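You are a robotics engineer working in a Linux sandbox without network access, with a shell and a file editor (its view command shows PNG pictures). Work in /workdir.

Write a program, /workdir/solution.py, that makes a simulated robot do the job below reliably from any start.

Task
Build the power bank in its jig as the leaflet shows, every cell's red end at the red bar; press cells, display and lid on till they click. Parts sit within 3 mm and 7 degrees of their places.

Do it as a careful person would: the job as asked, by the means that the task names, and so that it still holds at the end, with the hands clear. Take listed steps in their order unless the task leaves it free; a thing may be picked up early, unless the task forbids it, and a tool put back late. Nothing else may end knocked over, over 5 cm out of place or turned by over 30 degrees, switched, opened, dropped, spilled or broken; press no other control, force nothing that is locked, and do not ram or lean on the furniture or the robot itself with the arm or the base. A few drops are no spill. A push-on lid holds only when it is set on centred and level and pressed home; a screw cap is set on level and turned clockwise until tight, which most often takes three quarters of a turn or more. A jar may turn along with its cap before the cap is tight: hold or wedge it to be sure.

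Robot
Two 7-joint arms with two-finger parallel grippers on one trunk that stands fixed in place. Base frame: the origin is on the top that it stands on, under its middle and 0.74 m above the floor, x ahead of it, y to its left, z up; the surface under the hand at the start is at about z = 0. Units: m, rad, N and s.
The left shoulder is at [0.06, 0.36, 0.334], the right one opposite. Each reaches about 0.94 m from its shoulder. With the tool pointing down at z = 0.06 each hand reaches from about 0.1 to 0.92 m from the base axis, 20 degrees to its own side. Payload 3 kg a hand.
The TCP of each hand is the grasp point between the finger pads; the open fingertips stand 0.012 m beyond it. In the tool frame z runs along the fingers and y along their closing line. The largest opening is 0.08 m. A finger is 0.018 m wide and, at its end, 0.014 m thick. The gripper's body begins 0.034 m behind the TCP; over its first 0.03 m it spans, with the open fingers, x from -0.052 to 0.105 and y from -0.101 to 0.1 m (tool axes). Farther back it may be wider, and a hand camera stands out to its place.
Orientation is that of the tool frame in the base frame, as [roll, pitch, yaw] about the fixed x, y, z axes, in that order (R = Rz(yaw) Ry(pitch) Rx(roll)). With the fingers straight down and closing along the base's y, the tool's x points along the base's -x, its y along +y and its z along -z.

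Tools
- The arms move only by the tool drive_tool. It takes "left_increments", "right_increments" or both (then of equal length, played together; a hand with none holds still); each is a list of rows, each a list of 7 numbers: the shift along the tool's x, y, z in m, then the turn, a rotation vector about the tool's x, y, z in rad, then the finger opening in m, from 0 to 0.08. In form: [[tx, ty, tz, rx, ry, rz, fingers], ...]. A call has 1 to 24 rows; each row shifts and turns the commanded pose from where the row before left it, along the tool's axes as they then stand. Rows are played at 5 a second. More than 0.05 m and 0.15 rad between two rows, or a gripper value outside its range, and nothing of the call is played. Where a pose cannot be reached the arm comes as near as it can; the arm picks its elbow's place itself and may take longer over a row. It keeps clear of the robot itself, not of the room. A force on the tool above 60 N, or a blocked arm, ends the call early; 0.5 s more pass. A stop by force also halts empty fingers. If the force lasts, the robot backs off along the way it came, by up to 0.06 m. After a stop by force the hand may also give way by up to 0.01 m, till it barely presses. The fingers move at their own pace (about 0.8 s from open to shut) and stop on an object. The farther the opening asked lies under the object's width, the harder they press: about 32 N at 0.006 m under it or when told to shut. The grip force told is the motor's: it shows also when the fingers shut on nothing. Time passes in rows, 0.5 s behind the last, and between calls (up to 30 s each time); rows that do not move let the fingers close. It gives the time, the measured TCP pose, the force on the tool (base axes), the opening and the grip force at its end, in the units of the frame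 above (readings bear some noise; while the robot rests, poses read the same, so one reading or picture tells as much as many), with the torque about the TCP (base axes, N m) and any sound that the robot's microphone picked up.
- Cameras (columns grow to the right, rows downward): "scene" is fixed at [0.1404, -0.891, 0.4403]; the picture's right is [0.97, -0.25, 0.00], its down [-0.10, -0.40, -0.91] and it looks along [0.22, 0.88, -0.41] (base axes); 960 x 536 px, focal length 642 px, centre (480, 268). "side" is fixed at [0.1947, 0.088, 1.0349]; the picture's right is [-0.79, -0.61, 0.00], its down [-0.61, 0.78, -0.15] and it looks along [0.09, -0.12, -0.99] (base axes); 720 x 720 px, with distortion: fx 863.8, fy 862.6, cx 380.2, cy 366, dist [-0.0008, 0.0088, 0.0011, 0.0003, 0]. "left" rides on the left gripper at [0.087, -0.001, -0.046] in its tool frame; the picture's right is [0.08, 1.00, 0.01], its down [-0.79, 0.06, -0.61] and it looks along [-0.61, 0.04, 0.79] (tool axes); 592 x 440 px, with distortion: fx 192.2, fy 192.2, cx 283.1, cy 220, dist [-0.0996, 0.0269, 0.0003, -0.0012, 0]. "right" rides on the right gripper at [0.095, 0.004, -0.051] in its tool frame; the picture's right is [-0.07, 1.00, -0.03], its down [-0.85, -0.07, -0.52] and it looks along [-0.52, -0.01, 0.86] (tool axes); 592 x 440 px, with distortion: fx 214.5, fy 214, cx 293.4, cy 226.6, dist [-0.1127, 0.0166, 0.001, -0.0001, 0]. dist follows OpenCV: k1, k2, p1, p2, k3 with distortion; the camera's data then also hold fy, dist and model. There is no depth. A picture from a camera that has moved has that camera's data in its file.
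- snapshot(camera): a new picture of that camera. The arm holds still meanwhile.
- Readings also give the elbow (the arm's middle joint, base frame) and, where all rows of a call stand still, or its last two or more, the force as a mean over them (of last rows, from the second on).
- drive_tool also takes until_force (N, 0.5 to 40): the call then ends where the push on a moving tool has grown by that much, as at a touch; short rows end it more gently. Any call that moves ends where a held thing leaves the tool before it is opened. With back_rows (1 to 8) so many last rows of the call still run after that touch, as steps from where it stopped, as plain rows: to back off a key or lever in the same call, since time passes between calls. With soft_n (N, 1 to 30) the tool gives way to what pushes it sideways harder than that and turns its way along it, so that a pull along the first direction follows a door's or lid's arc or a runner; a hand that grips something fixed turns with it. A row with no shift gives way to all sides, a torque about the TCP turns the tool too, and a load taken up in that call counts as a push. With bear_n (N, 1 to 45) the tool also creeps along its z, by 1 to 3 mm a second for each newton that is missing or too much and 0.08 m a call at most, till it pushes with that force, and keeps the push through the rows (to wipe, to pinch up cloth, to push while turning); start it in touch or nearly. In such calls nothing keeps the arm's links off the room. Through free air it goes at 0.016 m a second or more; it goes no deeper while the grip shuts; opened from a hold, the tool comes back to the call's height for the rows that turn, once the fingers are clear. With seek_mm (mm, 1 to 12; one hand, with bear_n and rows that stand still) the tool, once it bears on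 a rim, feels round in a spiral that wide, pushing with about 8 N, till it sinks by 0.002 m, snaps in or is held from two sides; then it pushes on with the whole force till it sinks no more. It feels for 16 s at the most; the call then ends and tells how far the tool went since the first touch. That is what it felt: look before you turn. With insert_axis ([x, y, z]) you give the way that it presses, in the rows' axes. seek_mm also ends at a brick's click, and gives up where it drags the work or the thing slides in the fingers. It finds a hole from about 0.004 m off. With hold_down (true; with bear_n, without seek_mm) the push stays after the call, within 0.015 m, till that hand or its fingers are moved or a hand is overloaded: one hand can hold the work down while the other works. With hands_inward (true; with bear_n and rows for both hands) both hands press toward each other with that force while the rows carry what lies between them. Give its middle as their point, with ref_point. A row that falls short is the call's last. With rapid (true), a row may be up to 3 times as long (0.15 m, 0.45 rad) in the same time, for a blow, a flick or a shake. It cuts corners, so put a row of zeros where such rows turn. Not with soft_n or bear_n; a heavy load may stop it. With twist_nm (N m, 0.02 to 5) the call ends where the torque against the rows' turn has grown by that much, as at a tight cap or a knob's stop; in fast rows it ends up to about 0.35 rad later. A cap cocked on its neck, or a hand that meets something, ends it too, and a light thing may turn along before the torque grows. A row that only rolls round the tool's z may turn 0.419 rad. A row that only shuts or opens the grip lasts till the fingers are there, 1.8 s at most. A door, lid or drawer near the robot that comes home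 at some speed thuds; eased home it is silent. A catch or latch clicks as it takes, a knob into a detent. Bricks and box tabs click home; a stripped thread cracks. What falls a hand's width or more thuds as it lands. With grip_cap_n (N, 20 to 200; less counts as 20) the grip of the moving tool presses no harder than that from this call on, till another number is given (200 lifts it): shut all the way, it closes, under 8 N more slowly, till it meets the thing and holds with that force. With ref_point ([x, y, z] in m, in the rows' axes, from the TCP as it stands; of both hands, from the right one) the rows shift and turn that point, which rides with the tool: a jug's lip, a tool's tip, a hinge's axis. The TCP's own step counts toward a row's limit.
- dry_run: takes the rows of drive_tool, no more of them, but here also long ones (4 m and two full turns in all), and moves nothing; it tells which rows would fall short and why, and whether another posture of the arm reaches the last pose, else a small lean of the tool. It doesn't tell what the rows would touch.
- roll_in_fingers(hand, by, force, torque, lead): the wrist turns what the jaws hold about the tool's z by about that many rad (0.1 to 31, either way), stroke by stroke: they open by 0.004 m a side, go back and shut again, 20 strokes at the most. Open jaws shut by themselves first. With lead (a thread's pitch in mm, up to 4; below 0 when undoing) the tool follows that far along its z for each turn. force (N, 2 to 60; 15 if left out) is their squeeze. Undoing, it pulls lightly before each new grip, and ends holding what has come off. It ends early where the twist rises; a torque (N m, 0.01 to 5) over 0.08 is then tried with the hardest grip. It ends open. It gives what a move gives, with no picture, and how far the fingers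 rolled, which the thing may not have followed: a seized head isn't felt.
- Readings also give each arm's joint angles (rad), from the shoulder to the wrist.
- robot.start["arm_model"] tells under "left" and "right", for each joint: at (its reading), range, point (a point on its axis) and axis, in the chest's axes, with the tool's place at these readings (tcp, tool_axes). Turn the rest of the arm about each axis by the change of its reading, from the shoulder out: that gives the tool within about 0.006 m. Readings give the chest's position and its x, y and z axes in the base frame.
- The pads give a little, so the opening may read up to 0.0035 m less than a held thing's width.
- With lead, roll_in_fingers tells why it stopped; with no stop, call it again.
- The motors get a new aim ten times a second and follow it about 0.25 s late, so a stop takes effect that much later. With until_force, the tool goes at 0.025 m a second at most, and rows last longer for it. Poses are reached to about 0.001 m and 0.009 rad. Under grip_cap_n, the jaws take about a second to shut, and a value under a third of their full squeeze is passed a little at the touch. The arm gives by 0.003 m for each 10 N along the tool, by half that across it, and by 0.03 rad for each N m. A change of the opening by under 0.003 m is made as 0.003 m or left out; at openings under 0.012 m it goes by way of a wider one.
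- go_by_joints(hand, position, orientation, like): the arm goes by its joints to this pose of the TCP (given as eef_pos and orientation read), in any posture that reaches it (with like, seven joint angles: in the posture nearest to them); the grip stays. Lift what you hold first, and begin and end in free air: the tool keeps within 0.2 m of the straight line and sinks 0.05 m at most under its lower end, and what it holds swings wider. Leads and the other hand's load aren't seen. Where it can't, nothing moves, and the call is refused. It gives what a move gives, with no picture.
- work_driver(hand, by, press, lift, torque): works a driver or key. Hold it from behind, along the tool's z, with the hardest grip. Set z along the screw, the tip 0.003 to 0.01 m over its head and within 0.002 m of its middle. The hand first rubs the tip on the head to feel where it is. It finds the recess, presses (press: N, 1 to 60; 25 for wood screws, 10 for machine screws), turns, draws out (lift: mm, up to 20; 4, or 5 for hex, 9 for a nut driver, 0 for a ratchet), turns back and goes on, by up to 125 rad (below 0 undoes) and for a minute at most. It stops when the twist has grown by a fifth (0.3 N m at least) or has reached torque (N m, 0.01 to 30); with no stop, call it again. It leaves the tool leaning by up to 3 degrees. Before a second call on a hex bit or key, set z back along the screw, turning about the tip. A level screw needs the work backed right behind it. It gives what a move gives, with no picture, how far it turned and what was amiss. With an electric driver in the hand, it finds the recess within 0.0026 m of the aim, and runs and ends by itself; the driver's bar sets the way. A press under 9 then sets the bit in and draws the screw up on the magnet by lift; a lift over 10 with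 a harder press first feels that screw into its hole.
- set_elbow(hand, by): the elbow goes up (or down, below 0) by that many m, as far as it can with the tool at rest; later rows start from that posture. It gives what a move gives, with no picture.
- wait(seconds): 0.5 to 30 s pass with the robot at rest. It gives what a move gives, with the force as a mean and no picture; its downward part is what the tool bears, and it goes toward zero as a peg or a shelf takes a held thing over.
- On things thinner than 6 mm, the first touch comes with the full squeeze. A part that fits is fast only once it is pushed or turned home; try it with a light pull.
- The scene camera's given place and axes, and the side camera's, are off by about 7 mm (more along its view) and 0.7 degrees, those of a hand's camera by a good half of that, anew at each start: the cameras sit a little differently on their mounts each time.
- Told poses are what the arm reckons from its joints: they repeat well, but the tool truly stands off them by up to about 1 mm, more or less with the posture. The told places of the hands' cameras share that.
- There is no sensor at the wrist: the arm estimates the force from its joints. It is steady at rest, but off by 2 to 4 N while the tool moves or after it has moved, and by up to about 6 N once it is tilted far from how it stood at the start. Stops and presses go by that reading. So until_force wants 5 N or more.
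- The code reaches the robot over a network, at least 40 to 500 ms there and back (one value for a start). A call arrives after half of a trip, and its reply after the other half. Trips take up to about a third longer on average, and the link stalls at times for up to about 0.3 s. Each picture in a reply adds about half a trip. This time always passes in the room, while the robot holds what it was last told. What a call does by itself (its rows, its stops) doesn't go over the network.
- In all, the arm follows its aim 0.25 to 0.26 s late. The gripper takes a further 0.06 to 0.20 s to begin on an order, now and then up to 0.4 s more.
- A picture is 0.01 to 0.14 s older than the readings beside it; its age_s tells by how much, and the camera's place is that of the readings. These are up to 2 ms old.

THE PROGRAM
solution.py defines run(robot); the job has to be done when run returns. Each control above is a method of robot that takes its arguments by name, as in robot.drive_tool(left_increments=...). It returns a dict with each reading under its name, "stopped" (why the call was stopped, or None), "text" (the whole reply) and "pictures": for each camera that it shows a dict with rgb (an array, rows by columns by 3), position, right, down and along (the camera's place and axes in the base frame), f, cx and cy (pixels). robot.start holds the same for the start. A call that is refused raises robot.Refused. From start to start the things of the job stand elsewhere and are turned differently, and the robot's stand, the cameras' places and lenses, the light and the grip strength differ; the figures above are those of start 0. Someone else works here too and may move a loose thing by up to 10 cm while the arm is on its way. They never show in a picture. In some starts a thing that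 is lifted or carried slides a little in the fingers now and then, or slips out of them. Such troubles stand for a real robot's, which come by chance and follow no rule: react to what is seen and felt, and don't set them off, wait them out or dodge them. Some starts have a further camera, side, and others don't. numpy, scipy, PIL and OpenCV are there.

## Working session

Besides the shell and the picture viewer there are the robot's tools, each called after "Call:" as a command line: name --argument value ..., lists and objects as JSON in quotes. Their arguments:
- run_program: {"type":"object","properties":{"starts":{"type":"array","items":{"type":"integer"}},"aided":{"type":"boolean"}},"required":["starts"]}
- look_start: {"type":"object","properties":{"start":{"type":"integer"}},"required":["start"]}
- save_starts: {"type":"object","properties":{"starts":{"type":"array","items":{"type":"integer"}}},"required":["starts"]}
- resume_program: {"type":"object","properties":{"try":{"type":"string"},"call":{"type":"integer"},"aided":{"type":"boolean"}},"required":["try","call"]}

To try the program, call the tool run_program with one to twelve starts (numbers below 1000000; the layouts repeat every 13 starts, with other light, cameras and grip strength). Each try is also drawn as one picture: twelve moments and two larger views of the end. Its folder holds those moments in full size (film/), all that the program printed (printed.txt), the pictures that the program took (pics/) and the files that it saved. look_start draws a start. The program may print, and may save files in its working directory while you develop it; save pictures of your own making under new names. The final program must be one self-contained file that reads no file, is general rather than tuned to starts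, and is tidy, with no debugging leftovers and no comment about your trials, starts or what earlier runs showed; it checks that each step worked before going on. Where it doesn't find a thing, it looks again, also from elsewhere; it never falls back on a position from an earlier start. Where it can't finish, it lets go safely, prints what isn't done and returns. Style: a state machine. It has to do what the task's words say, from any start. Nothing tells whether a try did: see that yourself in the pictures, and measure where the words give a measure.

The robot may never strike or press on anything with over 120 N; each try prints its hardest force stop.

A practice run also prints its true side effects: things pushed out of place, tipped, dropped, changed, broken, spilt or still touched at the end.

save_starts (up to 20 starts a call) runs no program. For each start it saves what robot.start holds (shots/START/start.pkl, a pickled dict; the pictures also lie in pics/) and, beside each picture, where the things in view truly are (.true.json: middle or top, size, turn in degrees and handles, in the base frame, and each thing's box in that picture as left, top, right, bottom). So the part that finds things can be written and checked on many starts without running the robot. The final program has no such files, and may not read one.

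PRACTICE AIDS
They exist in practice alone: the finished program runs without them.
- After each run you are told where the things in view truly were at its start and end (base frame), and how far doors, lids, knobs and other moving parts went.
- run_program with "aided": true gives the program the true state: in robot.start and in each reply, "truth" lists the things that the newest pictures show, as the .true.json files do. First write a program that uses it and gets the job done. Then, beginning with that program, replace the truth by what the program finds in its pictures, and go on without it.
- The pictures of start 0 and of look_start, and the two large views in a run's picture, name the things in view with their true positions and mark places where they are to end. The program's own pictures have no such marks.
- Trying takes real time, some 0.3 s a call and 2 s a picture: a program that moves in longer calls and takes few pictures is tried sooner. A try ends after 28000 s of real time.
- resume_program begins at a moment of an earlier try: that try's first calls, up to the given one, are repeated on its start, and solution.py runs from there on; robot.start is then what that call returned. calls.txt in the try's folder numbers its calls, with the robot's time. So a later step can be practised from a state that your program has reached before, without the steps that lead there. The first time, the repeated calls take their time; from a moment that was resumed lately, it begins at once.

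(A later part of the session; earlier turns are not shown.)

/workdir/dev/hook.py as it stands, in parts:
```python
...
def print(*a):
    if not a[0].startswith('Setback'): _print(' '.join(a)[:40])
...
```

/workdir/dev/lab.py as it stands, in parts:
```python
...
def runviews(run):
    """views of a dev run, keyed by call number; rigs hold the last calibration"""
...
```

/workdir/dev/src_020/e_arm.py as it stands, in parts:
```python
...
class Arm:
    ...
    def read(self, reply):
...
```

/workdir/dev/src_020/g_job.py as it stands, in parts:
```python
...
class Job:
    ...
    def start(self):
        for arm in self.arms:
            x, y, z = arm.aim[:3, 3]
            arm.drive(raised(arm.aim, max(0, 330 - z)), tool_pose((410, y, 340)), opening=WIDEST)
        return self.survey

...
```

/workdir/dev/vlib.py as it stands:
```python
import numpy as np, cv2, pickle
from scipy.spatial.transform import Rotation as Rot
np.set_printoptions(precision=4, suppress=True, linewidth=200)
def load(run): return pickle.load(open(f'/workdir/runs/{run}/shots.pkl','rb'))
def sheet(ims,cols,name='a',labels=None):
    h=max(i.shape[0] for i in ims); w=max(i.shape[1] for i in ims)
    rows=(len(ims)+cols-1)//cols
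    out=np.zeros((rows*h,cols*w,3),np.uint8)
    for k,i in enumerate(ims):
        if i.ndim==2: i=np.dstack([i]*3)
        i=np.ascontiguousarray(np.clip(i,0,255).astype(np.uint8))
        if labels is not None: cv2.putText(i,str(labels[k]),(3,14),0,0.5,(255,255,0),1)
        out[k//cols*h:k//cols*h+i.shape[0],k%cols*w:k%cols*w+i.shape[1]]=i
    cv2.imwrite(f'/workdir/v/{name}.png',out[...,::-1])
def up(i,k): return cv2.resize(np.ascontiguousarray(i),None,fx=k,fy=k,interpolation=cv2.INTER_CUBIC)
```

```bash
cd /workdir && sed -n 1,110p src/c_vision.py
```

```text
# ----------------------------------------------------------------------- cameras and edge fitting

MOUNT_DOUBT = np.r_[6.0, 6.0, 9.0, 0.015, 0.015, 0.015, np.full(7, 0.0007)]  # shift, turn, joint zeros
READING_DOUBT = np.r_[np.full(3, 0.06), np.full(3, 0.0002)]
EDGE_DOUBT = 0.6    # px
GAMMA = 1.6         # blur spreads light evenly, not pixel values
FAINT = 0.07        # weakest contrast that counts as an edge


def finger_boxes(gap):
    """Boxes that fill the two fingers, in tool axes."""
    pieces = ((9, 0, 15.2, -6.5, 12), (9, 6, 20, -14, -6.5), (9, 11, 26, -24, -14), (11, 11, 26.5, -36, -24))
    return np.array([np.sort([(-x, side * (gap / 2 + near), top), (x, side * (gap / 2 + far), end)], axis=0)
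                     for x, near, far, top, end in pieces for side in (1, -1)])


PALM_BOX = np.array([[(-30.0, -104, -110), (30, 104, -32)]])


def crossed(points, eye, boxes):
    """Which of the lines of sight from the points to the eye pass through one of the boxes."""
    way = eye - points
    way = np.where(np.abs(way) < 1e-6, 1e-6, way)[:, None]
    a, b = (boxes[:, 0] - points[:, None]) / way, (boxes[:, 1] - points[:, None]) / way
    enters, leaves = np.minimum(a, b).max(-1), np.maximum(a, b).min(-1)
    return ((enters < leaves) & (leaves > 0) & (enters < 1)).any(1)


class Rig:
    """An arm's joints and hand camera, with the measured errors of the camera's mount and the joints' zeros."""

    def __init__(self, model, chest):
        self.model, self.chest = model, chest
        self.camera = np.eye(4)     # in tool axes
        self.error = np.zeros(13)
        self.balance = np.ones(3, np.float32)
        self.green = np.zeros(3, np.float32)    # weights that tell how much greener than the bench top a colour is

    def joint_lines(self, joints):
        T, axes, points = self.chest, [], []
        for axis, point, turn in zip(self.model["axis"], self.model["point"], np.subtract(joints, self.model["at"])):
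            axis, point = unit(np.array(axis)), 1000 * np.array(point)
            axes.append(T[:3, :3] @ axis)
            points.append(carry(T, point))
            T = T @ pose(point, axis * turn) @ pose(-point)
        return np.array(axes), np.array(points)

    def joint_effect(self, joints, at):
        """How a pose at this place shifts and turns with each joint."""
        axes, points = self.joint_lines(joints)
        return np.c_[np.cross(axes, at - points), axes].T

    def true_pose(self, told, joints):
        return nudged(told, self.joint_effect(joints, told[:3, 3]) @ self.error[6:])


class View:
    """A picture from a hand camera."""

    def __init__(self, picture, rig, joints, gap):
        self.rig, self.joints, self.gap = rig, joints, gap
        self.rgb = cv2.GaussianBlur(np.ascontiguousarray(picture["rgb"], np.uint8), (5, 5), 0.6)
        self.focus = np.array([picture["f"], picture.get("fy", picture["f"])])
        self.centre = np.array([picture["cx"], picture["cy"]]) - 0.5
        self.lens = np.array(picture.get("dist", np.zeros(5)), float)
        self.size = np.array(self.rgb.shape[1::-1])
        axes = Rotation.from_matrix(np.c_[picture["right"], picture["down"], picture["along"]])
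        self.told = pose(1000 * np.array(picture["position"]), axes.as_rotvec())
        self.effect = np.c_[np.kron(np.eye(2), self.told[:3, :3]), rig.joint_effect(joints, self.told[:3, 3])]
        self.correct()

    def correct(self):
        self.pose = nudged(self.told, self.effect @ self.rig.error)
        self.eye = self.pose[:3, 3]
        self.tool = self.rig.true_pose(self.told @ inverse(self.rig.camera), self.joints)

    def project(self, points):
        """Pixels of the points, and which of them lie in the picture."""
        local = (points - self.eye) @ self.pose[:3, :3]
        x, y = np.clip(np.moveaxis(local[..., :2] / np.maximum(local[..., 2:], 1), -1, 0), -4, 4)
        k1, k2, p1, p2, k3 = self.lens
        r = x * x + y * y
        bulge = 1 + r * (k1 + r * (k2 + r * k3))
        pixels = np.stack([x * bulge + 2 * p1 * x * y + p2 * (r + 2 * x * x),
                           y * bulge + 2 * p2 * x * y + p1 * (r + 2 * y * y)], -1) * self.focus + self.centre
        unfolded = (r < 4) & (1 + r * (3 * k1 + r * (5 * k2 + r * 7 * k3)) > 0.3)
        return pixels, (local[..., 2] > 20) & unfolded & ((pixels > 4) & (pixels < self.size - 5)).all(-1)

    def rays(self, pixels):
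        """Lines of sight through the pixels, in the camera's axes."""
        matrix = np.array([[self.focus[0], 0, self.centre[0]], [0, self.focus[1], self.centre[1]], [0, 0, 1]])
        flat = cv2.undistortPointsIter(np.array(pixels, float).reshape(-1, 1, 2), matrix, self.lens,
                                       None, None, (3, 40, 1e-6)).reshape(-1, 2)
        return unit(np.c_[flat, np.ones(len(flat))])

    def colours(self, pixels):
        seen = cv2.remap(self.rgb, pixels.astype(np.float32), None, cv2.INTER_CUBIC, borderMode=cv2.BORDER_REPLICATE)
        return seen * self.rig.balance

    def behind_gripper(self, points, margin=1.5):
        to_tool = inverse(self.tool)
        boxes = np.r_[finger_boxes(self.gap), PALM_BOX] + margin * np.array([[-1], [1]])
        return crossed(carry(to_tool, points), carry(to_tool, self.eye), boxes)

    def covered(self, grid):
        """The same for a fine grid of places."""
        coarse = grid[::4, ::4]
        hidden = self.behind_gripper(coarse.reshape(-1, 3), 4).reshape(coarse.shape[:2])
```

```bash
cd /workdir/dev && cat > t50.py <<'E'
import pickle,sys,numpy as np
np.set_printoptions(precision=2,suppress=True,linewidth=200)
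def raw(run):
    f=open(f'/workdir/runs/{run}/views.pkl','rb')
    while True:
        try: yield pickle.load(f)
        except Exception: return
for d in raw(sys.argv[1]):
    if int(sys.argv[2])<=d['n']<=int(sys.argv[3]): print(d['n'],d['hand'],d['state'],d['kind'],d['q'],np.round(1000*np.array(d['pic']['position'])))
print(pickle.load(open(f'/workdir/runs/{sys.argv[1]}/rigs.pkl','rb'))['left'][0]['range'])
E
python t50.py 020_start63 200 330; sed -n 40,60p ../runs/020_start63/log.txt | cut -c1-230; python t50.py 020_start53 370 440
```

```text
201 right search shell [ 0.72  0.56  0.57  1.95 -0.55  1.14 -0.2 ] [282.  82. 194.]
204 right search shell [ 0.68  0.34  0.66  2.3  -0.46  0.99 -0.13] [208.   7. 193.]
207 right search shell [ 0.52  0.2   0.6   2.48 -0.47  0.88 -0.31] [282. -69. 194.]
210 right search shell [ 0.49  0.61  0.47  2.06 -0.56  0.68 -0.35] [403.  21. 117.]
213 right search shell [ 0.62  0.66  0.49  1.98 -0.55  0.73 -0.23] [348.  76. 117.]
216 right search shell [ 0.57  0.52  0.54  2.25 -0.58  0.6  -0.14] [293.  22. 117.]
219 right search shell [ 0.44  0.46  0.51  2.33 -0.58  0.55 -0.28] [348. -33. 117.]
226 left approach shell [ 0.75  0.17  0.    2.73 -1.87  0.26 -0.65] [358.  92. 139.]
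229 left approach shell [ 0.87  0.33  0.16  2.48 -1.35  0.38 -0.93] [345. -48. 138.]
232 left approach shell [ 0.08  0.46  0.63  2.44 -0.21  0.53 -2.35] [457.  29.  70.]
237 left grasp shell [ 0.12  0.52  0.59  2.44 -0.26  0.48 -2.33] [450.  27.  48.]
241 left bring shell [ 0.47  0.34  0.38  2.62 -0.56  0.23 -1.74] [381.  22.  90.]
251 left check shell [ 0.89  0.12  0.11  2.8  -1.57  0.35 -0.59] [292.  76. 140.]
254 left check shell [ 1.02  0.33  0.18  2.46 -1.16  0.47 -0.85] [296. -64. 140.]
258 left approach red bar [ 0.65  0.26 -0.03  2.55 -0.53  0.65 -0.45] [394. 220. 140.]
261 left approach red bar [ 0.38  0.34 -0.18  2.43 -2.21  0.03 -0.72] [534. 223. 140.]
264 left approach red bar [-0.09  0.63 -0.04  2.17 -2.32 -0.52  0.72] [458. 381.  49.]
268 left grasp red bar [-0.09  0.66 -0.02  2.16 -2.29 -0.5   0.7 ] [458. 375.  37.]
[[-2.86234, 2.86234], [-1.72788, 1.72788], [-2.86234, 2.86234], [0.10472, 3.03687], [-2.86234, 2.86234], [-0.57596, 3.12414], [-3.64774, 2.07694]]
  grasp gap-width -1.30 hold [  0.21  12.84 -18.11   0.13  -0.    90.  ]
  bring hold change [ 0.12 -0.04  0.    0.    0.    0.19]
    home 4 [ 0.38 -0.16 -0.25 -1.13  4.88 -0.58]
    [246] feel [-0.12 -0.06  0.17] z 20.12 F [1.8 2.8 3.7] gap 23.50
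    verdict True [0.36 0.58] felt True share 0.96
== step 1 red bar call 254 t 651 cpu 110 mb 575
    sight [258, 261] [-2.6  -1.03  1.78 -0.    0.    0.27] [0.82 0.7 ] foot 4.05
    sight [258, 261, 264] [ 2.36 -0.01  0.02 -0.   -0.    0.03] [0.92 0.88 0.92] foot 4.07
    home 1 [-0.38  0.16  0.74 -0.75 -1.1   2.68]
  approach left grip 2 at -54 cost 5.2 drop 0.2 [462. 276.  22.] [-0.35 -0.01 -1.54] [-0.35 -0.01 -1.54]
    [266] feel [-0.27  0.46  0.06] z 22.28 F [1.7 3.7 0.7] gap 14.30
  grasp gap-width -1.17 hold [ 42.94  -0.   -41.52  -0.    20.09  -0.  ]
    [272] sabotage left the tool at [410. 205.  64.]
  !! bring [272] the left arm was stopped: SABOTAGE: the held thing left the tool
    [276] dry left hand would fall short: row 1 (row 1: joint 5, 6, 7 at its end (1 is at the shoulder); short by 0.157 m and 1.047 rad; another posture of the arm reaches the last pose)
    [277] dry left hand would fall short: row 2, 3 (row 2: joint 5, 6 at its end (1 is at the shoulder); short by 0.173 m and 1.134 rad; another posture of the arm reaches the last pose)
    [278] dry left hand would fall short: row 2, 3 (row 2: joint 5, 6 at its end (1 is at the shoulder); short by 0.173 m and 1.134 rad; another posture of the arm reaches the last pose)
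    [279] dry left hand would fall short: row 1 (row 1: joint 5, 6, 7 at its end (1 is at the shoulder); short by 0.157 m and 1.047 rad; another posture of the arm reaches the last pose)
    [280] dry left hand would fall short: row 2, 3 (row 2: joint 5, 6 at its end (1 is at the shoulder); short by 0.173 m and 1.134 rad; another posture of the arm reaches the last pose)
    [281] dry left hand would fall short: row 2, 3 (row 2: joint 5, 6 at its end (1 is at the shoulder); short by 0.173 m and 1.134 rad; another posture of the arm reaches the last pose)
    [282] set_elbow
371 right search black bar [ 0.18  0.27  0.31  2.66 -0.65  0.3  -0.67] [ 404. -236.  111.]
374 right search black bar [ 0.11  0.23  0.22  2.72 -0.4   0.29 -0.27] [ 349. -291.  110.]
377 right search black bar [-0.01  0.28  0.18  2.62 -0.38  0.33 -0.45] [ 405. -346.  111.]
381 right approach black bar [ 0.34  0.2   0.2   2.71 -1.33  0.44 -0.58] [ 416. -220.  140.]
384 right approach black bar [ 0.11  0.15 -0.02  2.8  -1.85  0.3  -0.5 ] [ 425. -360.  139.]
387 right approach black bar [ 0.56  0.38 -0.54  2.68 -2.15 -0.23 -1.  ] [ 417. -292.   84.]
392 right grasp black bar [ 0.63  0.46 -0.6   2.63 -2.14 -0.31 -0.95] [ 419. -294.   71.]
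[[-2.86234, 2.86234], [-1.72788, 1.72788], [-2.86234, 2.86234], [0.10472, 3.03687], [-2.86234, 2.86234], [-0.57596, 3.12414], [-3.64774, 2.07694]]
```

```bash
cd /workdir/dev && for s in 56 58 59; do n=$(grep -m1 "it found no way" ../runs/020_start$s/log.txt | sed 's/.*\[\([0-9]*\)\].*/\1/'); echo $s $n; python t50.py 020_start$s $((n-45)) $((n+3)) | head -n -1 | tail -5; done
cat > t51.py <<'E'
import pickle,sys,glob,collections,numpy as np
np.set_printoptions(precision=2,suppress=True,linewidth=200)
def raw(run):
    f=open(f'{run}/views.pkl','rb')
    while True:
        try: yield pickle.load(f)
        except Exception: return
Q=[]
for run in sorted(glob.glob('/workdir/runs/01[89]_*')+glob.glob('/workdir/runs/020_*')):
    q=[(d['n'],d['hand'],d['state'],d['kind'],d['q'],d['pic']['position'],np.c_[d['pic']['right'],d['pic']['down'],d['pic']['along']]) for d in raw(run)]
    Q.append((run,q)); a=np.array([x[4] for x in q])
    print(run[-11:],len(a),'q5>1.57',(abs(a[:,4])>1.57).sum(),'>2',(abs(a[:,4])>2).sum(),'q1/3>1.6',(abs(a[:,[0,2]]).max(1)>1.6).sum(),collections.Counter((x[2],x[3]) for x in q if abs(x[4][4])>2).most_common(3))
pickle.dump(Q,open('joints.pkl','wb'))
E
python t51.py
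```

```text
56 434
411 left approach black bar [ 0.36  0.43  0.27  2.29 -0.64  0.79 -0.43] [461. 170. 135.]
414 left approach black bar [ 0.44  0.25  0.37  2.62 -0.6   0.68 -0.24] [322. 174. 134.]
417 left approach black bar [ 0.22  0.34  0.28  2.64 -0.51  0.19 -0.6 ] [399. 211.  84.]
421 left grasp black bar [ 0.26  0.37  0.25  2.63 -0.55  0.17 -0.58] [398. 211.  76.]
425 left hand_over black bar [-0.64  0.79  1.31  2.57  0.61 -0.09 -0.21] [340.  42. 166.]
58 804
767 left bring cell [ 2.11  0.61 -0.95  2.45  1.05  0.57 -1.41] [310.  62. 103.]
775 left bring cell [ 2.1   0.6  -0.94  2.45  1.04  0.56 -1.42] [310.  61. 103.]
781 left bring cell [ 2.09  0.59 -0.93  2.45  1.03  0.55 -1.41] [310.  61. 103.]
790 left bring cell [ 2.07  0.58 -0.92  2.45  1.02  0.54 -1.4 ] [311.  60. 103.]
796 left bring cell [ 2.06  0.57 -0.9   2.45  1.    0.53 -1.39] [311.  60. 103.]
59 1038
1002 left bring button [ 2.18  0.81 -1.03  2.33  1.49  0.7  -1.52] [317.  26.  82.]
1009 left bring button [ 2.17  0.81 -1.03  2.33  1.48  0.7  -1.52] [319.  26.  83.]
1015 left bring button [ 2.17  0.8  -1.02  2.33  1.48  0.69 -1.52] [319.  27.  83.]
1024 left bring button [ 2.15  0.79 -1.01  2.33  1.47  0.68 -1.52] [319.  26.  83.]
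1030 left bring button [ 2.15  0.78 -1.01  2.33  1.47  0.68 -1.52] [318.  26.  83.]
018_start26 221 q5>1.57 4 >2 3 q1/3>1.6 14 [(('recover', 'cell'), 3)]
018_start27 269 q5>1.57 2 >2 0 q1/3>1.6 30 []
018_start28 167 q5>1.57 4 >2 1 q1/3>1.6 24 [(('approach', 'red bar'), 1)]
018_start29 196 q5>1.57 1 >2 0 q1/3>1.6 18 []
018_start30 70 q5>1.57 1 >2 0 q1/3>1.6 6 []
018_start31 202 q5>1.57 6 >2 1 q1/3>1.6 41 [(('approach', 'red bar'), 1)]
018_start32 156 q5>1.57 7 >2 0 q1/3>1.6 23 []
018_start33 114 q5>1.57 1 >2 0 q1/3>1.6 6 []
018_start34 243 q5>1.57 6 >2 0 q1/3>1.6 16 []
018_start35 176 q5>1.57 5 >2 1 q1/3>1.6 35 [(('approach', 'red bar'), 1)]
018_start37 283 q5>1.57 2 >2 1 q1/3>1.6 33 [(('approach', 'red bar'), 1)]
018_start38 59 q5>1.57 0 >2 0 q1/3>1.6 6 []
019_start39 254 q5>1.57 7 >2 0 q1/3>1.6 47 []
019_start40 287 q5>1.57 8 >2 1 q1/3>1.6 76 [(('approach', 'port plate'), 1)]
019_start41 303 q5>1.57 12 >2 3 q1/3>1.6 47 [(('approach', 'display'), 2), (('grasp', 'display'), 1)]
019_start43 271 q5>1.57 8 >2 2 q1/3>1.6 32 [(('approach', 'reflector'), 2)]
019_start44 248 q5>1.57 2 >2 1 q1/3>1.6 13 [(('approach', 'red bar'), 1)]
019_start45 282 q5>1.57 1 >2 0 q1/3>1.6 12 []
019_start46 276 q5>1.57 9 >2 1 q1/3>1.6 18 [(('bring', 'display'), 1)]
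019_start47 203 q5>1.57 12 >2 0 q1/3>1.6 24 []
019_start48 511 q5>1.57 3 >2 1 q1/3>1.6 113 [(('approach', 'red bar'), 1)]
019_start49 64 q5>1.57 0 >2 0 q1/3>1.6 13 []
019_start50 336 q5>1.57 7 >2 4 q1/3>1.6 35 [(('approach', 'red bar'), 2), (('grasp', 'red bar'), 1), (('bring', 'red bar'), 1)]
019_start51 214 q5>1.57 5 >2 0 q1/3>1.6 26 []
020_start52 88 q5>1.57 0 >2 0 q1/3>1.6 14 []
020_start53 113 q5>1.57 6 >2 3 q1/3>1.6 5 [(('approach', 'black bar'), 2), (('grasp', 'black bar'), 1)]
020_start54 55 q5>1.57 1 >2 1 q1/3>1.6 6 [(('approach', 'red bar'), 1)]
020_start55 57 q5>1.57 1 >2 0 q1/3>1.6 6 []
020_start56 500 q5>1.57 12 >2 3 q1/3>1.6 32 [(('hand_over', 'button'), 2), (('approach', 'red bar'), 1)]
020_start57 49 q5>1.57 0 >2 0 q1/3>1.6 6 []
020_start58 435 q5>1.57 10 >2 2 q1/3>1.6 57 [(('approach', 'cell'), 1), (('grasp', 'cell'), 1)]
020_start59 285 q5>1.57 8 >2 2 q1/3>1.6 39 [(('hand_over', 'button'), 2)]
020_start60 65 q5>1.57 2 >2 0 q1/3>1.6 6 []
020_start61 282 q5>1.57 5 >2 2 q1/3>1.6 25 [(('approach', 'red bar'), 1), (('approach', 'port plate'), 1)]
020_start62 92 q5>1.57 0 >2 0 q1/3>1.6 6 []
020_start63 78 q5>1.57 5 >2 3 q1/3>1.6 9 [(('approach', 'red bar'), 2), (('grasp', 'red bar'), 1)]
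```

```bash
cd /workdir/dev && grep -n "stopped in row" ../runs/020_start56/log.txt | grep -v feel | grep -i "above\|78\|blocked\|!!" | cut -c1-260 | head; python t50.py 020_start56 900 1010 | head -40; ls ../runs/020_start56 ../runs/020_start56/film | head -70 | tr '\n' ' '
```

```text
243:  !! bring [850] the left arm was stopped: stopped in row 7 (left hand): the held thing left the tool; the commanded pose is now the measured one
248:  !! search [868] the left arm was stopped: stopped in row 6 (left hand): the force on the tool passed its limit at 77 N (the readings are from after the stop); the commanded pose is now the measured one
251:    [873] stopped in row 5 (left hand): the force on the tool passed its limit at 78 N (the readings are from after the stop); the commanded pose is now the measured one
252:  !! approach [873] the left arm was stopped: stopped in row 5 (left hand): the force on the tool passed its limit at 78 N (the readings are from after the stop); the commanded pose is now the measured one
902 left search cell [ 0.46  0.17  0.59  2.52 -0.35  0.88 -0.18] [269.  97. 189.]
905 left search cell [ 0.32  0.25  0.4   2.7  -0.55  0.33 -0.28] [324. 171. 110.]
908 left search cell [ 0.29  0.12  0.39  2.92 -0.62  0.21 -0.22] [269. 226. 110.]
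911 left search cell [ 0.44  0.15  0.5   2.89 -0.56  0.24 -0.03] [214. 171. 109.]
914 left search cell [ 0.44  0.28  0.47  2.66 -0.56  0.36 -0.09] [269. 117. 109.]
918 left approach cell [ 0.32  0.21  0.36  2.68 -0.68  0.63 -0.28] [341. 220. 135.]
921 left approach cell [ 0.46  0.04  0.55  2.96 -0.47  0.54 -0.12] [200. 223. 135.]
924 left approach cell [ 2.03  0.44 -0.99  2.93  1.68  0.36 -2.18] [277. 313.  82.]
928 left grasp cell [ 1.98  0.53 -0.91  2.89  1.78  0.41 -2.25] [277. 313.  67.]
932 left bring cell [ 2.16  0.55 -1.03  2.62  1.15  0.51 -1.48] [310. 135. 106.]
948 left check cell [ 2.25  0.68 -0.96  2.34  0.56  0.9  -0.76] [233.  30. 135.]
951 left check cell [ 1.92  0.82 -0.93  2.11  0.53  0.94 -0.96] [374.  28. 135.]
958 left approach cell [ 0.58  0.12  0.16  2.81 -0.55  0.58 -0.23] [289. 233. 135.]
961 left approach cell [ 0.62  0.25  0.15  2.62 -1.02  0.52 -0.57] [394. 141. 136.]
964 left approach cell [ 0.31  0.25  0.09  2.86 -0.57  0.04 -1.32] [405. 249.  83.]
969 left grasp cell [ 0.42  0.34 -0.03  2.83 -0.63 -0.02 -1.27] [405. 250.  62.]
973 left bring cell [ 0.4   0.39  0.53  2.45 -0.61  0.69 -1.69] [390.   1.  96.]
992 left check cell [ 0.83  0.42  0.38  2.32 -0.41  0.85 -0.05] [233.  18. 136.]
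995 left check cell [ 0.71  0.54  0.28  2.09 -0.46  0.93 -0.27] [373.  16. 136.]
999 left approach cell [ 0.58  0.26  0.22  2.58 -0.56  0.68 -0.29] [339. 169. 136.]
1002 left approach cell [ 0.71  0.12  0.4   2.82 -0.42  0.61 -0.09] [199. 172. 136.]
1005 left approach cell [ 1.46  0.26 -0.39  2.88  1.35  0.1  -1.86] [277. 258.  83.]
1009 left grasp cell [ 1.41  0.34 -0.33  2.82  1.54  0.1  -2.04] [276. 258.  68.]
[[-2.86234, 2.86234], [-1.72788, 1.72788], [-2.86234, 2.86234], [0.10472, 3.03687], [-2.86234, 2.86234], [-0.57596, 3.12414], [-3.64774, 2.07694]]
../runs/020_start56: calls.txt film film.png log.txt pics printed.txt rigs.pkl solution.py state1032.pkl state1082.pkl state1114.pkl state1123.pkl state1150.pkl state1152.pkl state1176.pkl state1178.pkl state118.pkl state1202.pkl state1204.pkl state1231.pkl state1233.pkl state1257.pkl state1281.pkl state1310.pkl state1342.pkl state1384.pkl state142.pkl state1421.pkl state1479.pkl state1490.pkl state1502.pkl state1511.pkl state1579.pkl state1581.pkl state1601.pkl state1647.pkl state1673.pkl state169.pkl state1697.pkl state183.pkl state1865.pkl state2010.pkl state207.pkl state2163.pkl state2218.pkl state2259.pkl state228.pkl state252.pkl state269.pkl state293.pkl state327.pkl state361.pkl state383.pkl state407.pkl state490.pkl state515.pkl state539.pkl state573.pkl state602.pkl state626.pkl state649.pkl state651.pkl state675.pkl state677.pkl state701.pkl state703.pkl state727.pkl state729.pkl state753.pkl 
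```

```bash
cd /workdir/dev && sed -n 238,256p ../runs/020_start56/log.txt | cut -c1-260;  python t50.py 020_start56 830 900 | head -n -1
```

```text
    home 1 [ 0.09  0.64 -0.56 -1.8   0.96  2.64]
  approach left grip 65 at 0 cost 1.3 drop 7.1 [375. 220.  17.] [-0.   -0.   -1.59] [-0.   -0.   -1.59]
    [845] feel [-0.61  0.44  0.16] z 17.58 F [ 0.4 -0.1  0.4] gap 77.10
  grasp gap-width -1.05 hold [  0.22   0.   -13.66   0.     0.    -0.  ]
    [850] stopped in row 7 (left hand): the held thing left the tool; the commanded pose is now the measured one
  !! bring [850] the left arm was stopped: stopped in row 7 (left hand): the held thing left the tool; the commanded pose is now the measured one
  recover -> next_step
== step 7 cell call 854 t 1728 cpu 422 mb 620
    stray cell [857] within 190: [341.5  182.08   4.  ] tilt 0 share 0.73 TRUE [341. 183.   5.] 62 11s
    [868] stopped in row 6 (left hand): the force on the tool passed its limit at 77 N (the readings are from after the stop); the commanded pose is now the measured one
  !! search [868] the left arm was stopped: stopped in row 6 (left hand): the force on the tool passed its limit at 77 N (the readings are from after the stop); the commanded pose is now the measured one
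  recover -> next_step
== step 7 cell call 870 t 1756 cpu 433 mb 623
    [873] stopped in row 5 (left hand): the force on the tool passed its limit at 78 N (the readings are from after the stop); the commanded pose is now the measured one
  !! approach [873] the left arm was stopped: stopped in row 5 (left hand): the force on the tool passed its limit at 78 N (the readings are from after the stop); the commanded pose is now the measured one
  recover -> next_step
== step 7 cell call 875 t 1761 cpu 435 mb 623
    sight [879, 882] [-4.86  0.44 -0.11  0.   -0.   -0.34] [0.84 0.86] foot 4.62
    sight [879, 882, 885] [-0.04 -0.12 -0.1  -0.    0.    0.05] [0.84 0.88 0.79] foot 4.51
830 left check cell [ 0.65  0.5   0.3   2.16 -0.5   0.9  -0.26] [374.  40. 135.]
833 left check cell [ 0.75  0.38  0.42  2.39 -0.43  0.82 -0.05] [233.  43. 135.]
837 left approach cell [ 0.5   0.15  0.24  2.77 -0.62  0.59 -0.26] [305. 221. 135.]
840 left approach cell [ 0.41  0.34  0.15  2.44 -0.65  0.68 -0.47] [445. 219. 135.]
843 left approach cell [ 0.2   0.26  0.1   2.83 -0.45  0.06 -0.84] [382. 308.  82.]
847 left grasp cell [ 0.27  0.32  0.02  2.81 -0.48  0.01 -0.81] [382. 307.  67.]
857 left search cell [ 0.41  0.33  0.45  2.28 -0.5   0.95 -0.35] [395.  93. 190.]
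860 left search cell [ 0.37  0.07  0.49  2.64 -0.41  0.79 -0.37] [320. 167. 190.]
863 left search cell [ 0.5   0.14  0.61  2.55 -0.34  0.87 -0.18] [245.  92. 190.]
866 left search cell [ 0.54  0.39  0.54  2.2  -0.46  1.02 -0.18] [321.  17. 190.]
879 left approach cell [ 0.35  0.29  0.43  2.57 -0.65  0.7  -0.22] [339. 167. 134.]
882 left approach cell [ 0.48  0.15  0.61  2.81 -0.5   0.61 -0.03] [199. 169. 133.]
885 left approach cell [ 0.33  0.22  0.36  2.83 -0.86  0.41 -0.07] [278. 232. 102.]
893 left search cell [ 0.31  0.11  0.48  2.58 -0.43  0.82 -0.36] [344. 171. 190.]
896 left search cell [ 0.34 -0.17  0.5   2.92 -0.27  0.7  -0.46] [269. 246. 190.]
899 left search cell [ 0.53 -0.12  0.65  2.85 -0.09  0.77 -0.28] [193. 172. 190.]
```

```bash
cd /workdir/dev && cat lab.py | head -60; ls ../runs/020_start56/pics | sed -n '1,3p'; cat ../runs/020_start56/printed.txt | tail -20 | cut -c1-300
```

```text
import glob, pickle, sys, time, os
from vlib import sheet, up, load
for _f in sorted(glob.glob('/workdir/src/*.py')): exec(compile(open(_f).read(),_f,'exec'))
np.set_printoptions(precision=2, suppress=True, linewidth=200)
def mkviews(S,model):
    rigs={h:Rig(model[h],pose((0,0,334))) for h in ('left','right')}
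    V=[]
    for s in S:
        v=View(s,rigs[s['hand']],s['q'],1000*s['gap']); v.rig.camera=inverse(pose(1000*np.array(s['p']),Rotation.from_euler('xyz',s['rpy']).as_rotvec()))@v.told; v.correct(); v.tag=s['tag']; v.truth=s.get('truth'); V.append(v)
    return V,rigs
def overlay(t,v,others=(),n=400,reach=2,pad=8):
    e=Edges(t,v,reach,others)
    if not e.count: return np.zeros((n,n,3),np.uint8)
    uv=v.project(t.place(e.point))[0]; c=(uv.min(0)+uv.max(0))/2; r=np.ptp(uv,axis=0).max()/2+pad; k=n/(2*r)
    im=cv2.warpAffine(v.raw,np.array([[k,0,n/2-k*c[0]],[0,k,n/2-k*c[1]]]),(n,n),flags=cv2.INTER_CUBIC)
    im=np.clip(im*(230/max(np.percentile(im,99.5),1)),0,255).astype(np.uint8)
    for p,ok in zip(uv,e.agree()): cv2.circle(im,tuple(np.round(16*((p-c)*k+n/2)).astype(int)),20,(0,255,255) if ok else (255,0,255),-1,cv2.LINE_AA,4)
    return im
def show(T): return np.r_[T[:3,3],Rotation.from_matrix(T[:3,:3]).as_euler('xyz',degrees=True)]
def flat(x,y,z,yaw): return pose((x,y,z),(0,0,np.radians(yaw)))
KIND={'power bank shell':'shell','red contact bar':'red bar','black contact bar':'black bar','power bank board':'board','port plate':'port plate','cell strap':'strap','lamp reflector':'reflector','power button':'button','round cell':'cell','charge display':'display','power bank lid':'lid'}
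def truth_things(truth):
    sc=[t for t in truth if t['name'] in('power bank shell','power bank lid')][0]['size'][0]*1000/186.8; out=[]
    for t in truth:
        if t['name'] in KIND:
            th=Thing(KIND[t['name']],flat(*(1000*np.array(t['centre'])),t['yaw']),sc); th.pose[:3,3]-=th.middle-th.pose[:3,3]; th.tilt=t['tilt']; out.append(th)
    return out
def surveyed(run):
    S=load(run); V,rigs=mkviews(S,S[0]['arm_model'])
    for r in rigs.values(): balance_colours(r,V)
    f=f'/workdir/runs/{run}/cal.pkl'
    if not os.path.exists(f):
        P=calibrate_by_landmarks(V,list(rigs.values())); pickle.dump((P,[r.error for r in rigs.values()]),open(f,'wb'))
    P,E=pickle.load(open(f,'rb'))
    for r,e in zip(rigs.values(),E): r.error=e
    for v in V: v.correct()
    return V,rigs,P,truth_things(max((v.truth for v in V),key=lambda tr:sum(t['name'] in KIND for t in tr)))
LAY=[0,1,2,3,5,6,7,8,9,10,11,12]
def runviews(run):
    """views of a dev run, keyed by call number; rigs hold the last calibration"""
    d=glob.glob(f'/workdir/runs/{run}*')[0]; R=pickle.load(open(d+'/rigs.pkl','rb')); rigs={h:Rig(*R[h]) for h in R}; S=[]
    with open(d+'/views.pkl','rb') as f:
        while True:
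            try: S.append(pickle.load(f))
            except Exception: break
    for s in S: r=rigs[s['hand']]; r.error,r.camera,r.balance=s['rig']
    class L(dict):
        def __missing__(self,n):
            s=self.S[n]; p=dict(s['pic']); p['rgb']=cv2.imdecode(p['png'],1); v=self[n]=View(p,rigs[s['hand']],s['q'],s['gap']); v.s=s; v.n=n; v.raw=p['rgb']
            v.things=[Thing(*t) for t in s['things']]; v.part=s['part'] and next((t for t in v.things if t.kind==s['part'][0] and np.allclose(t.pose,s['part'][1])),Thing(*s['part']))
            return v
    V=L(); V.S={s['n']:s for s in S}
    for r in rigs.values():
        b=r.balance; own=[V[s['n']] for s in [s for s in S if rigs[s['hand']] is r][:15]]
        if own: balance_colours(r,own)
    return V,rigs
class FakeRobot:
    def __init__(s,k): s.start=pickle.load(open(f'/workdir/shots/{k}/start.pkl','rb'))
def offline_bench(k):
    arms=[Arm(FakeRobot(k),n) for n in('right','left')]; b=Bench(arms); f=f'/workdir/runs/005_start{k}/bench.pkl'
000_left.json
000_left.png
000_right.json
Not done: black bar, board, port plate, 
Not done: port plate, cell, cell, cell, 
Not done: strap, display, reflector, but
Not done: reflector, button, lid
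Not done: button, lid
```

```bash
cd /workdir/dev && sed -n 60,120p lab.py; cat > t52.py <<'E'
exec(open('lab.py').read())
V,rigs=runviews('020_start56')
sheet([V[n].raw for n in (857,863,866,879,882,893)],3)
E
python t52.py; cat vlib.py | head -30
```

```text
    arms=[Arm(FakeRobot(k),n) for n in('right','left')]; b=Bench(arms); f=f'/workdir/runs/005_start{k}/bench.pkl'
    if not os.path.exists(f):
        V,rigs,P,T=surveyed(f'005_start{k}'); plan=Plan(V,6); b.find_fixtures(plan); b.find_jig(plan); calibrate_by_edges([b.jig],V,list(rigs.values())); b.measure(); b.find_parts(plan)
        t=lambda t:(t.kind,t.pose,t.scale); pickle.dump((t(b.jig),[t(x) for x in b.fixtures],[t(x) for x in b.loose]),open(f,'wb'))
    j,F,L=pickle.load(open(f,'rb')); b.jig=Thing(*j); b.measure(); b.fixtures=[Thing(*x) for x in F]; b.loose=[Thing(*x) for x in L]
    for x in b.loose: x.pose=levelled(x)
    return b,arms
def crop(v,p,mm,n=420,pts=()):
    p=np.array(p,float); c=v.project(p)[0]; r=v.focus[0]*mm/np.linalg.norm(v.eye-p); kk=n/(2*r)
    im=cv2.warpAffine(v.raw,np.array([[kk,0,n/2-kk*c[0]],[0,kk,n/2-kk*c[1]]]),(n,n),flags=cv2.INTER_CUBIC)
    im=np.clip(im*(240/max(1,np.percentile(im,99))),0,255).astype(np.uint8)
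    for q in pts: cv2.circle(im,tuple(np.round((v.project(q)[0]-c)*kk+n/2).astype(int)),1,(255,0,0),-1)
    return im
def moved(run,a=0,b=1e9,least=3):
    V,_=runviews(run); last={}
    for n,s in V.S.items():
        for x in s['truth'] or []:
            c=np.array(x['centre'])*1000; L=last.setdefault(x['name'],[])
            if not any(np.linalg.norm(c-o)<least for o in (L if 'cell' in x['name'] and 'strap' not in x['name'] or 'mat' in x['name'] else L[-1:])):
                L.append(c)
                if a<=n<=b and (x['name'] in KIND or 'mat' in x['name'] or 'jig' in x['name']): print(n,s['state'],x['name'],c.astype(int),x['tilt'],x['yaw'])
def raws(run,ns,cols=3,k=1):
    V,_=runviews(run); sheet([cv2.resize(V[n].raw,None,fx=k,fy=k,interpolation=cv2.INTER_AREA) for n in ns],cols,labels=ns)
def survey_views(run):
    V,rigs=runviews(run); ns=[n for n,s in V.S.items() if s['state']=='survey']; S=V.S[max(ns)]
    late=next(s for n,s in V.S.items() if n>max(ns)); jig=Thing(*late['things'][0]); level=jig.pose[2,3]-8*jig.scale
    T=[]
    for n in ns[:30]:
        for x in V.S[n]['truth'] or []:
            c=1000*np.array(x['centre'])
            if x['name'] in KIND and not any(k==KIND[x['name']] and np.linalg.norm(c-o)<12 for k,o,_ in T): T.append((KIND[x['name']],c,x['yaw']))
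    return [V[n] for n in ns[:30]],jig,level,T
def planim(p,im=None):
    im=np.clip(p.rgb*1.3,0,255) if im is None else np.dstack([im*255]*3)
    return im.astype(np.uint8)[::-1,::-1]
def state_bench(run,n):
    d=pickle.load(open(f'/workdir/runs/{run}/state{n}.pkl','rb')); arms=[]
    for av,rv in d['arms']:
        a=Arm.__new__(Arm); vars(a).update(av); a.rig=Rig(None,None); vars(a.rig).update(rv); arms.append(a)
    b=Bench(arms); b.level,b.scale,b.jig=d['level'],d['scale'],Thing(*d['jig'])
    for k in('fixtures','loose','built'): setattr(b,k,[Thing(*t,None if t[1][2,2]>.85 else FALLEN_SHAPES.get(t[0])) for t in d[k]])
    b.plan=Plan.__new__(Plan); vars(b.plan).update(maps={TOP:d['top'].astype(np.float32)},low=d.get('low',np.array(PLAN_LOW)),size=d['top'].shape,level=b.level+10,views=[]); return b,arms
def face(v,t,o,u,w,k=8):
    """picture rectified on a face of a thing: origin o, half spans u, w (part axes)"""
    u,w=np.array(u,float),np.array(w,float); a,b=(np.linspace(-1,1,int(2*k*np.linalg.norm(x))+1) for x in(u,w))
    P=t.place(np.array(o,float)+a[None,:,None]*u-b[:,None,None]*w); im=v.colours(v.project(P)[0])
    return np.clip(im*240/np.percentile(im,99),0,255).astype(np.uint8)
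import numpy as np, cv2, pickle
from scipy.spatial.transform import Rotation as Rot
np.set_printoptions(precision=4, suppress=True, linewidth=200)
def load(run): return pickle.load(open(f'/workdir/runs/{run}/shots.pkl','rb'))
def sheet(ims,cols,name='a',labels=None):
    h=max(i.shape[0] for i in ims); w=max(i.shape[1] for i in ims)
    rows=(len(ims)+cols-1)//cols
    out=np.zeros((rows*h,cols*w,3),np.uint8)
    for k,i in enumerate(ims):
        if i.ndim==2: i=np.dstack([i]*3)
        i=np.ascontiguousarray(np.clip(i,0,255).astype(np.uint8))
        if labels is not None: cv2.putText(i,str(labels[k]),(3,14),0,0.5,(255,255,0),1)
        out[k//cols*h:k//cols*h+i.shape[0],k%cols*w:k%cols*w+i.shape[1]]=i
    cv2.imwrite(f'/workdir/v/{name}.png',out[...,::-1])
def up(i,k): return cv2.resize(np.ascontiguousarray(i),None,fx=k,fy=k,interpolation=cv2.INTER_CUBIC)
```

View /workdir/v/a.png

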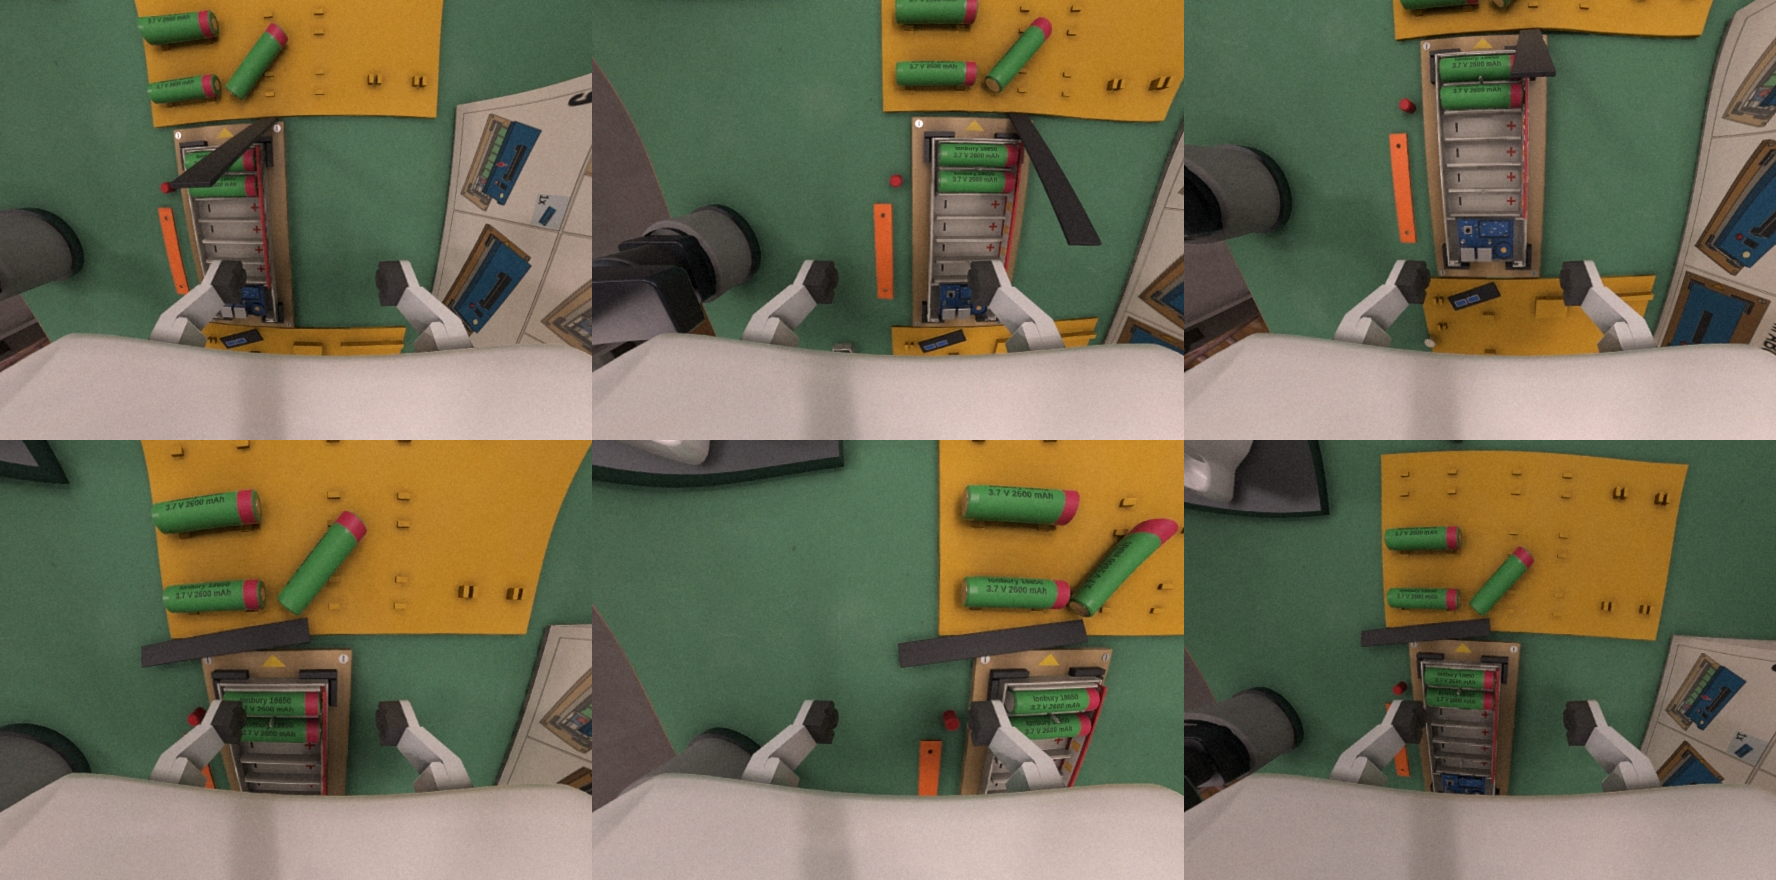

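```bash
cd /workdir && python - <<'E'
import pickle
s=pickle.load(open('shots/0/start.pkl','rb'))
for h in ('left','right'):
    print({k:v for k,v in s['arm_model'][h].items()})
print([k for k in s['arm_model']])
E
cat dev/ed.py
```

```text
{'at': [0.31486, 0.23579, 0.10088, 1.92475, -0.02845, 0.98262, 0.429], 'range': [[-2.86234, 2.86234], [-1.72788, 1.72788], [-2.86234, 2.86234], [0.10472, 3.03687], [-2.86234, 2.86234], [-0.57596, 3.12414], [-3.64774, 2.07694]], 'point': [[0.06, 0.36, 0.0], [0.06, 0.36, 0.0], [0.1302, 0.3371, 0.3073], [0.2035, 0.3045, 0.2881], [0.5367, 0.1549, 0.1436], [0.5367, 0.1549, 0.1436], [0.6167, 0.1184, 0.0366]], 'axis': [[0.0, 0.0, -1.0], [0.3096, 0.9509, 0.0], [-0.2221, 0.0723, -0.9723], [0.4011, 0.9157, -0.0235], [-0.7567, 0.3457, 0.555], [0.4156, 0.9095, 0.0002], [0.0, -0.0002, 1.0]], 'slides': [False, False, False, False, False, False, False], 'tcp': [0.6167, 0.1184, -0.0634], 'tool_axes': [[-1.0, -0.0004, 0.0], [-0.0004, 1.0, 0.0002], [0.0, 0.0002, -1.0]]}
{'at': [0.0295, -0.37751, 0.07837, 2.66442, 0.03683, 0.85364, 0.07522], 'range': [[-2.86234, 2.86234], [-1.72788, 1.72788], [-2.86234, 2.86234], [0.10472, 3.03687], [-2.86234, 2.86234], [-0.57596, 3.12414], [-3.64774, 2.07694]], 'point': [[0.06, -0.36, 0.0], [0.06, -0.36, 0.0], [-0.0565, -0.3634, 0.2938], [0.0198, -0.3547, 0.3241], [0.3622, -0.3251, 0.134], [0.3622, -0.3251, 0.134], [0.4499, -0.3183, 0.027]], 'axis': [[0.0, 0.0, 1.0], [-0.0294, 0.9996, 0.0], [-0.3685, -0.0108, 0.9296], [-0.1021, 0.9944, -0.0289], [0.7517, 0.0581, -0.657], [-0.0781, 0.9969, -0.0011], [0.0004, -0.0011, -1.0]], 'slides': [False, False, False, False, False, False, False], 'tcp': [0.45, -0.3184, -0.073], 'tool_axes': [[-1.0, -0.003, -0.0004], [-0.003, 1.0, -0.0011], [0.0004, -0.0011, -1.0]]}
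['left', 'right']
import re
def sub(f,a,b):
    f='/workdir/'+f; s=open(f).read(); assert s.count(a)==1,(f,a,s.count(a)); open(f,'w').write(s.replace(a,b))
def between(f,a,b,new):
    """replace from marker a up to (not including) marker b"""
    f='/workdir/'+f; s=open(f).read(); assert s.count(a)==1,(f,a,s.count(a)); i=s.index(a); j=s.index(b,i+1) if b else len(s); open(f,'w').write(s[:i]+new+s[j:])
A,B,C,D,E,F,G='src/a_head.py src/b_shapes.py src/c_vision.py src/d_find.py src/e_arm.py src/f_bench.py src/g_job.py'.split(); H='dev/hook.py'
```

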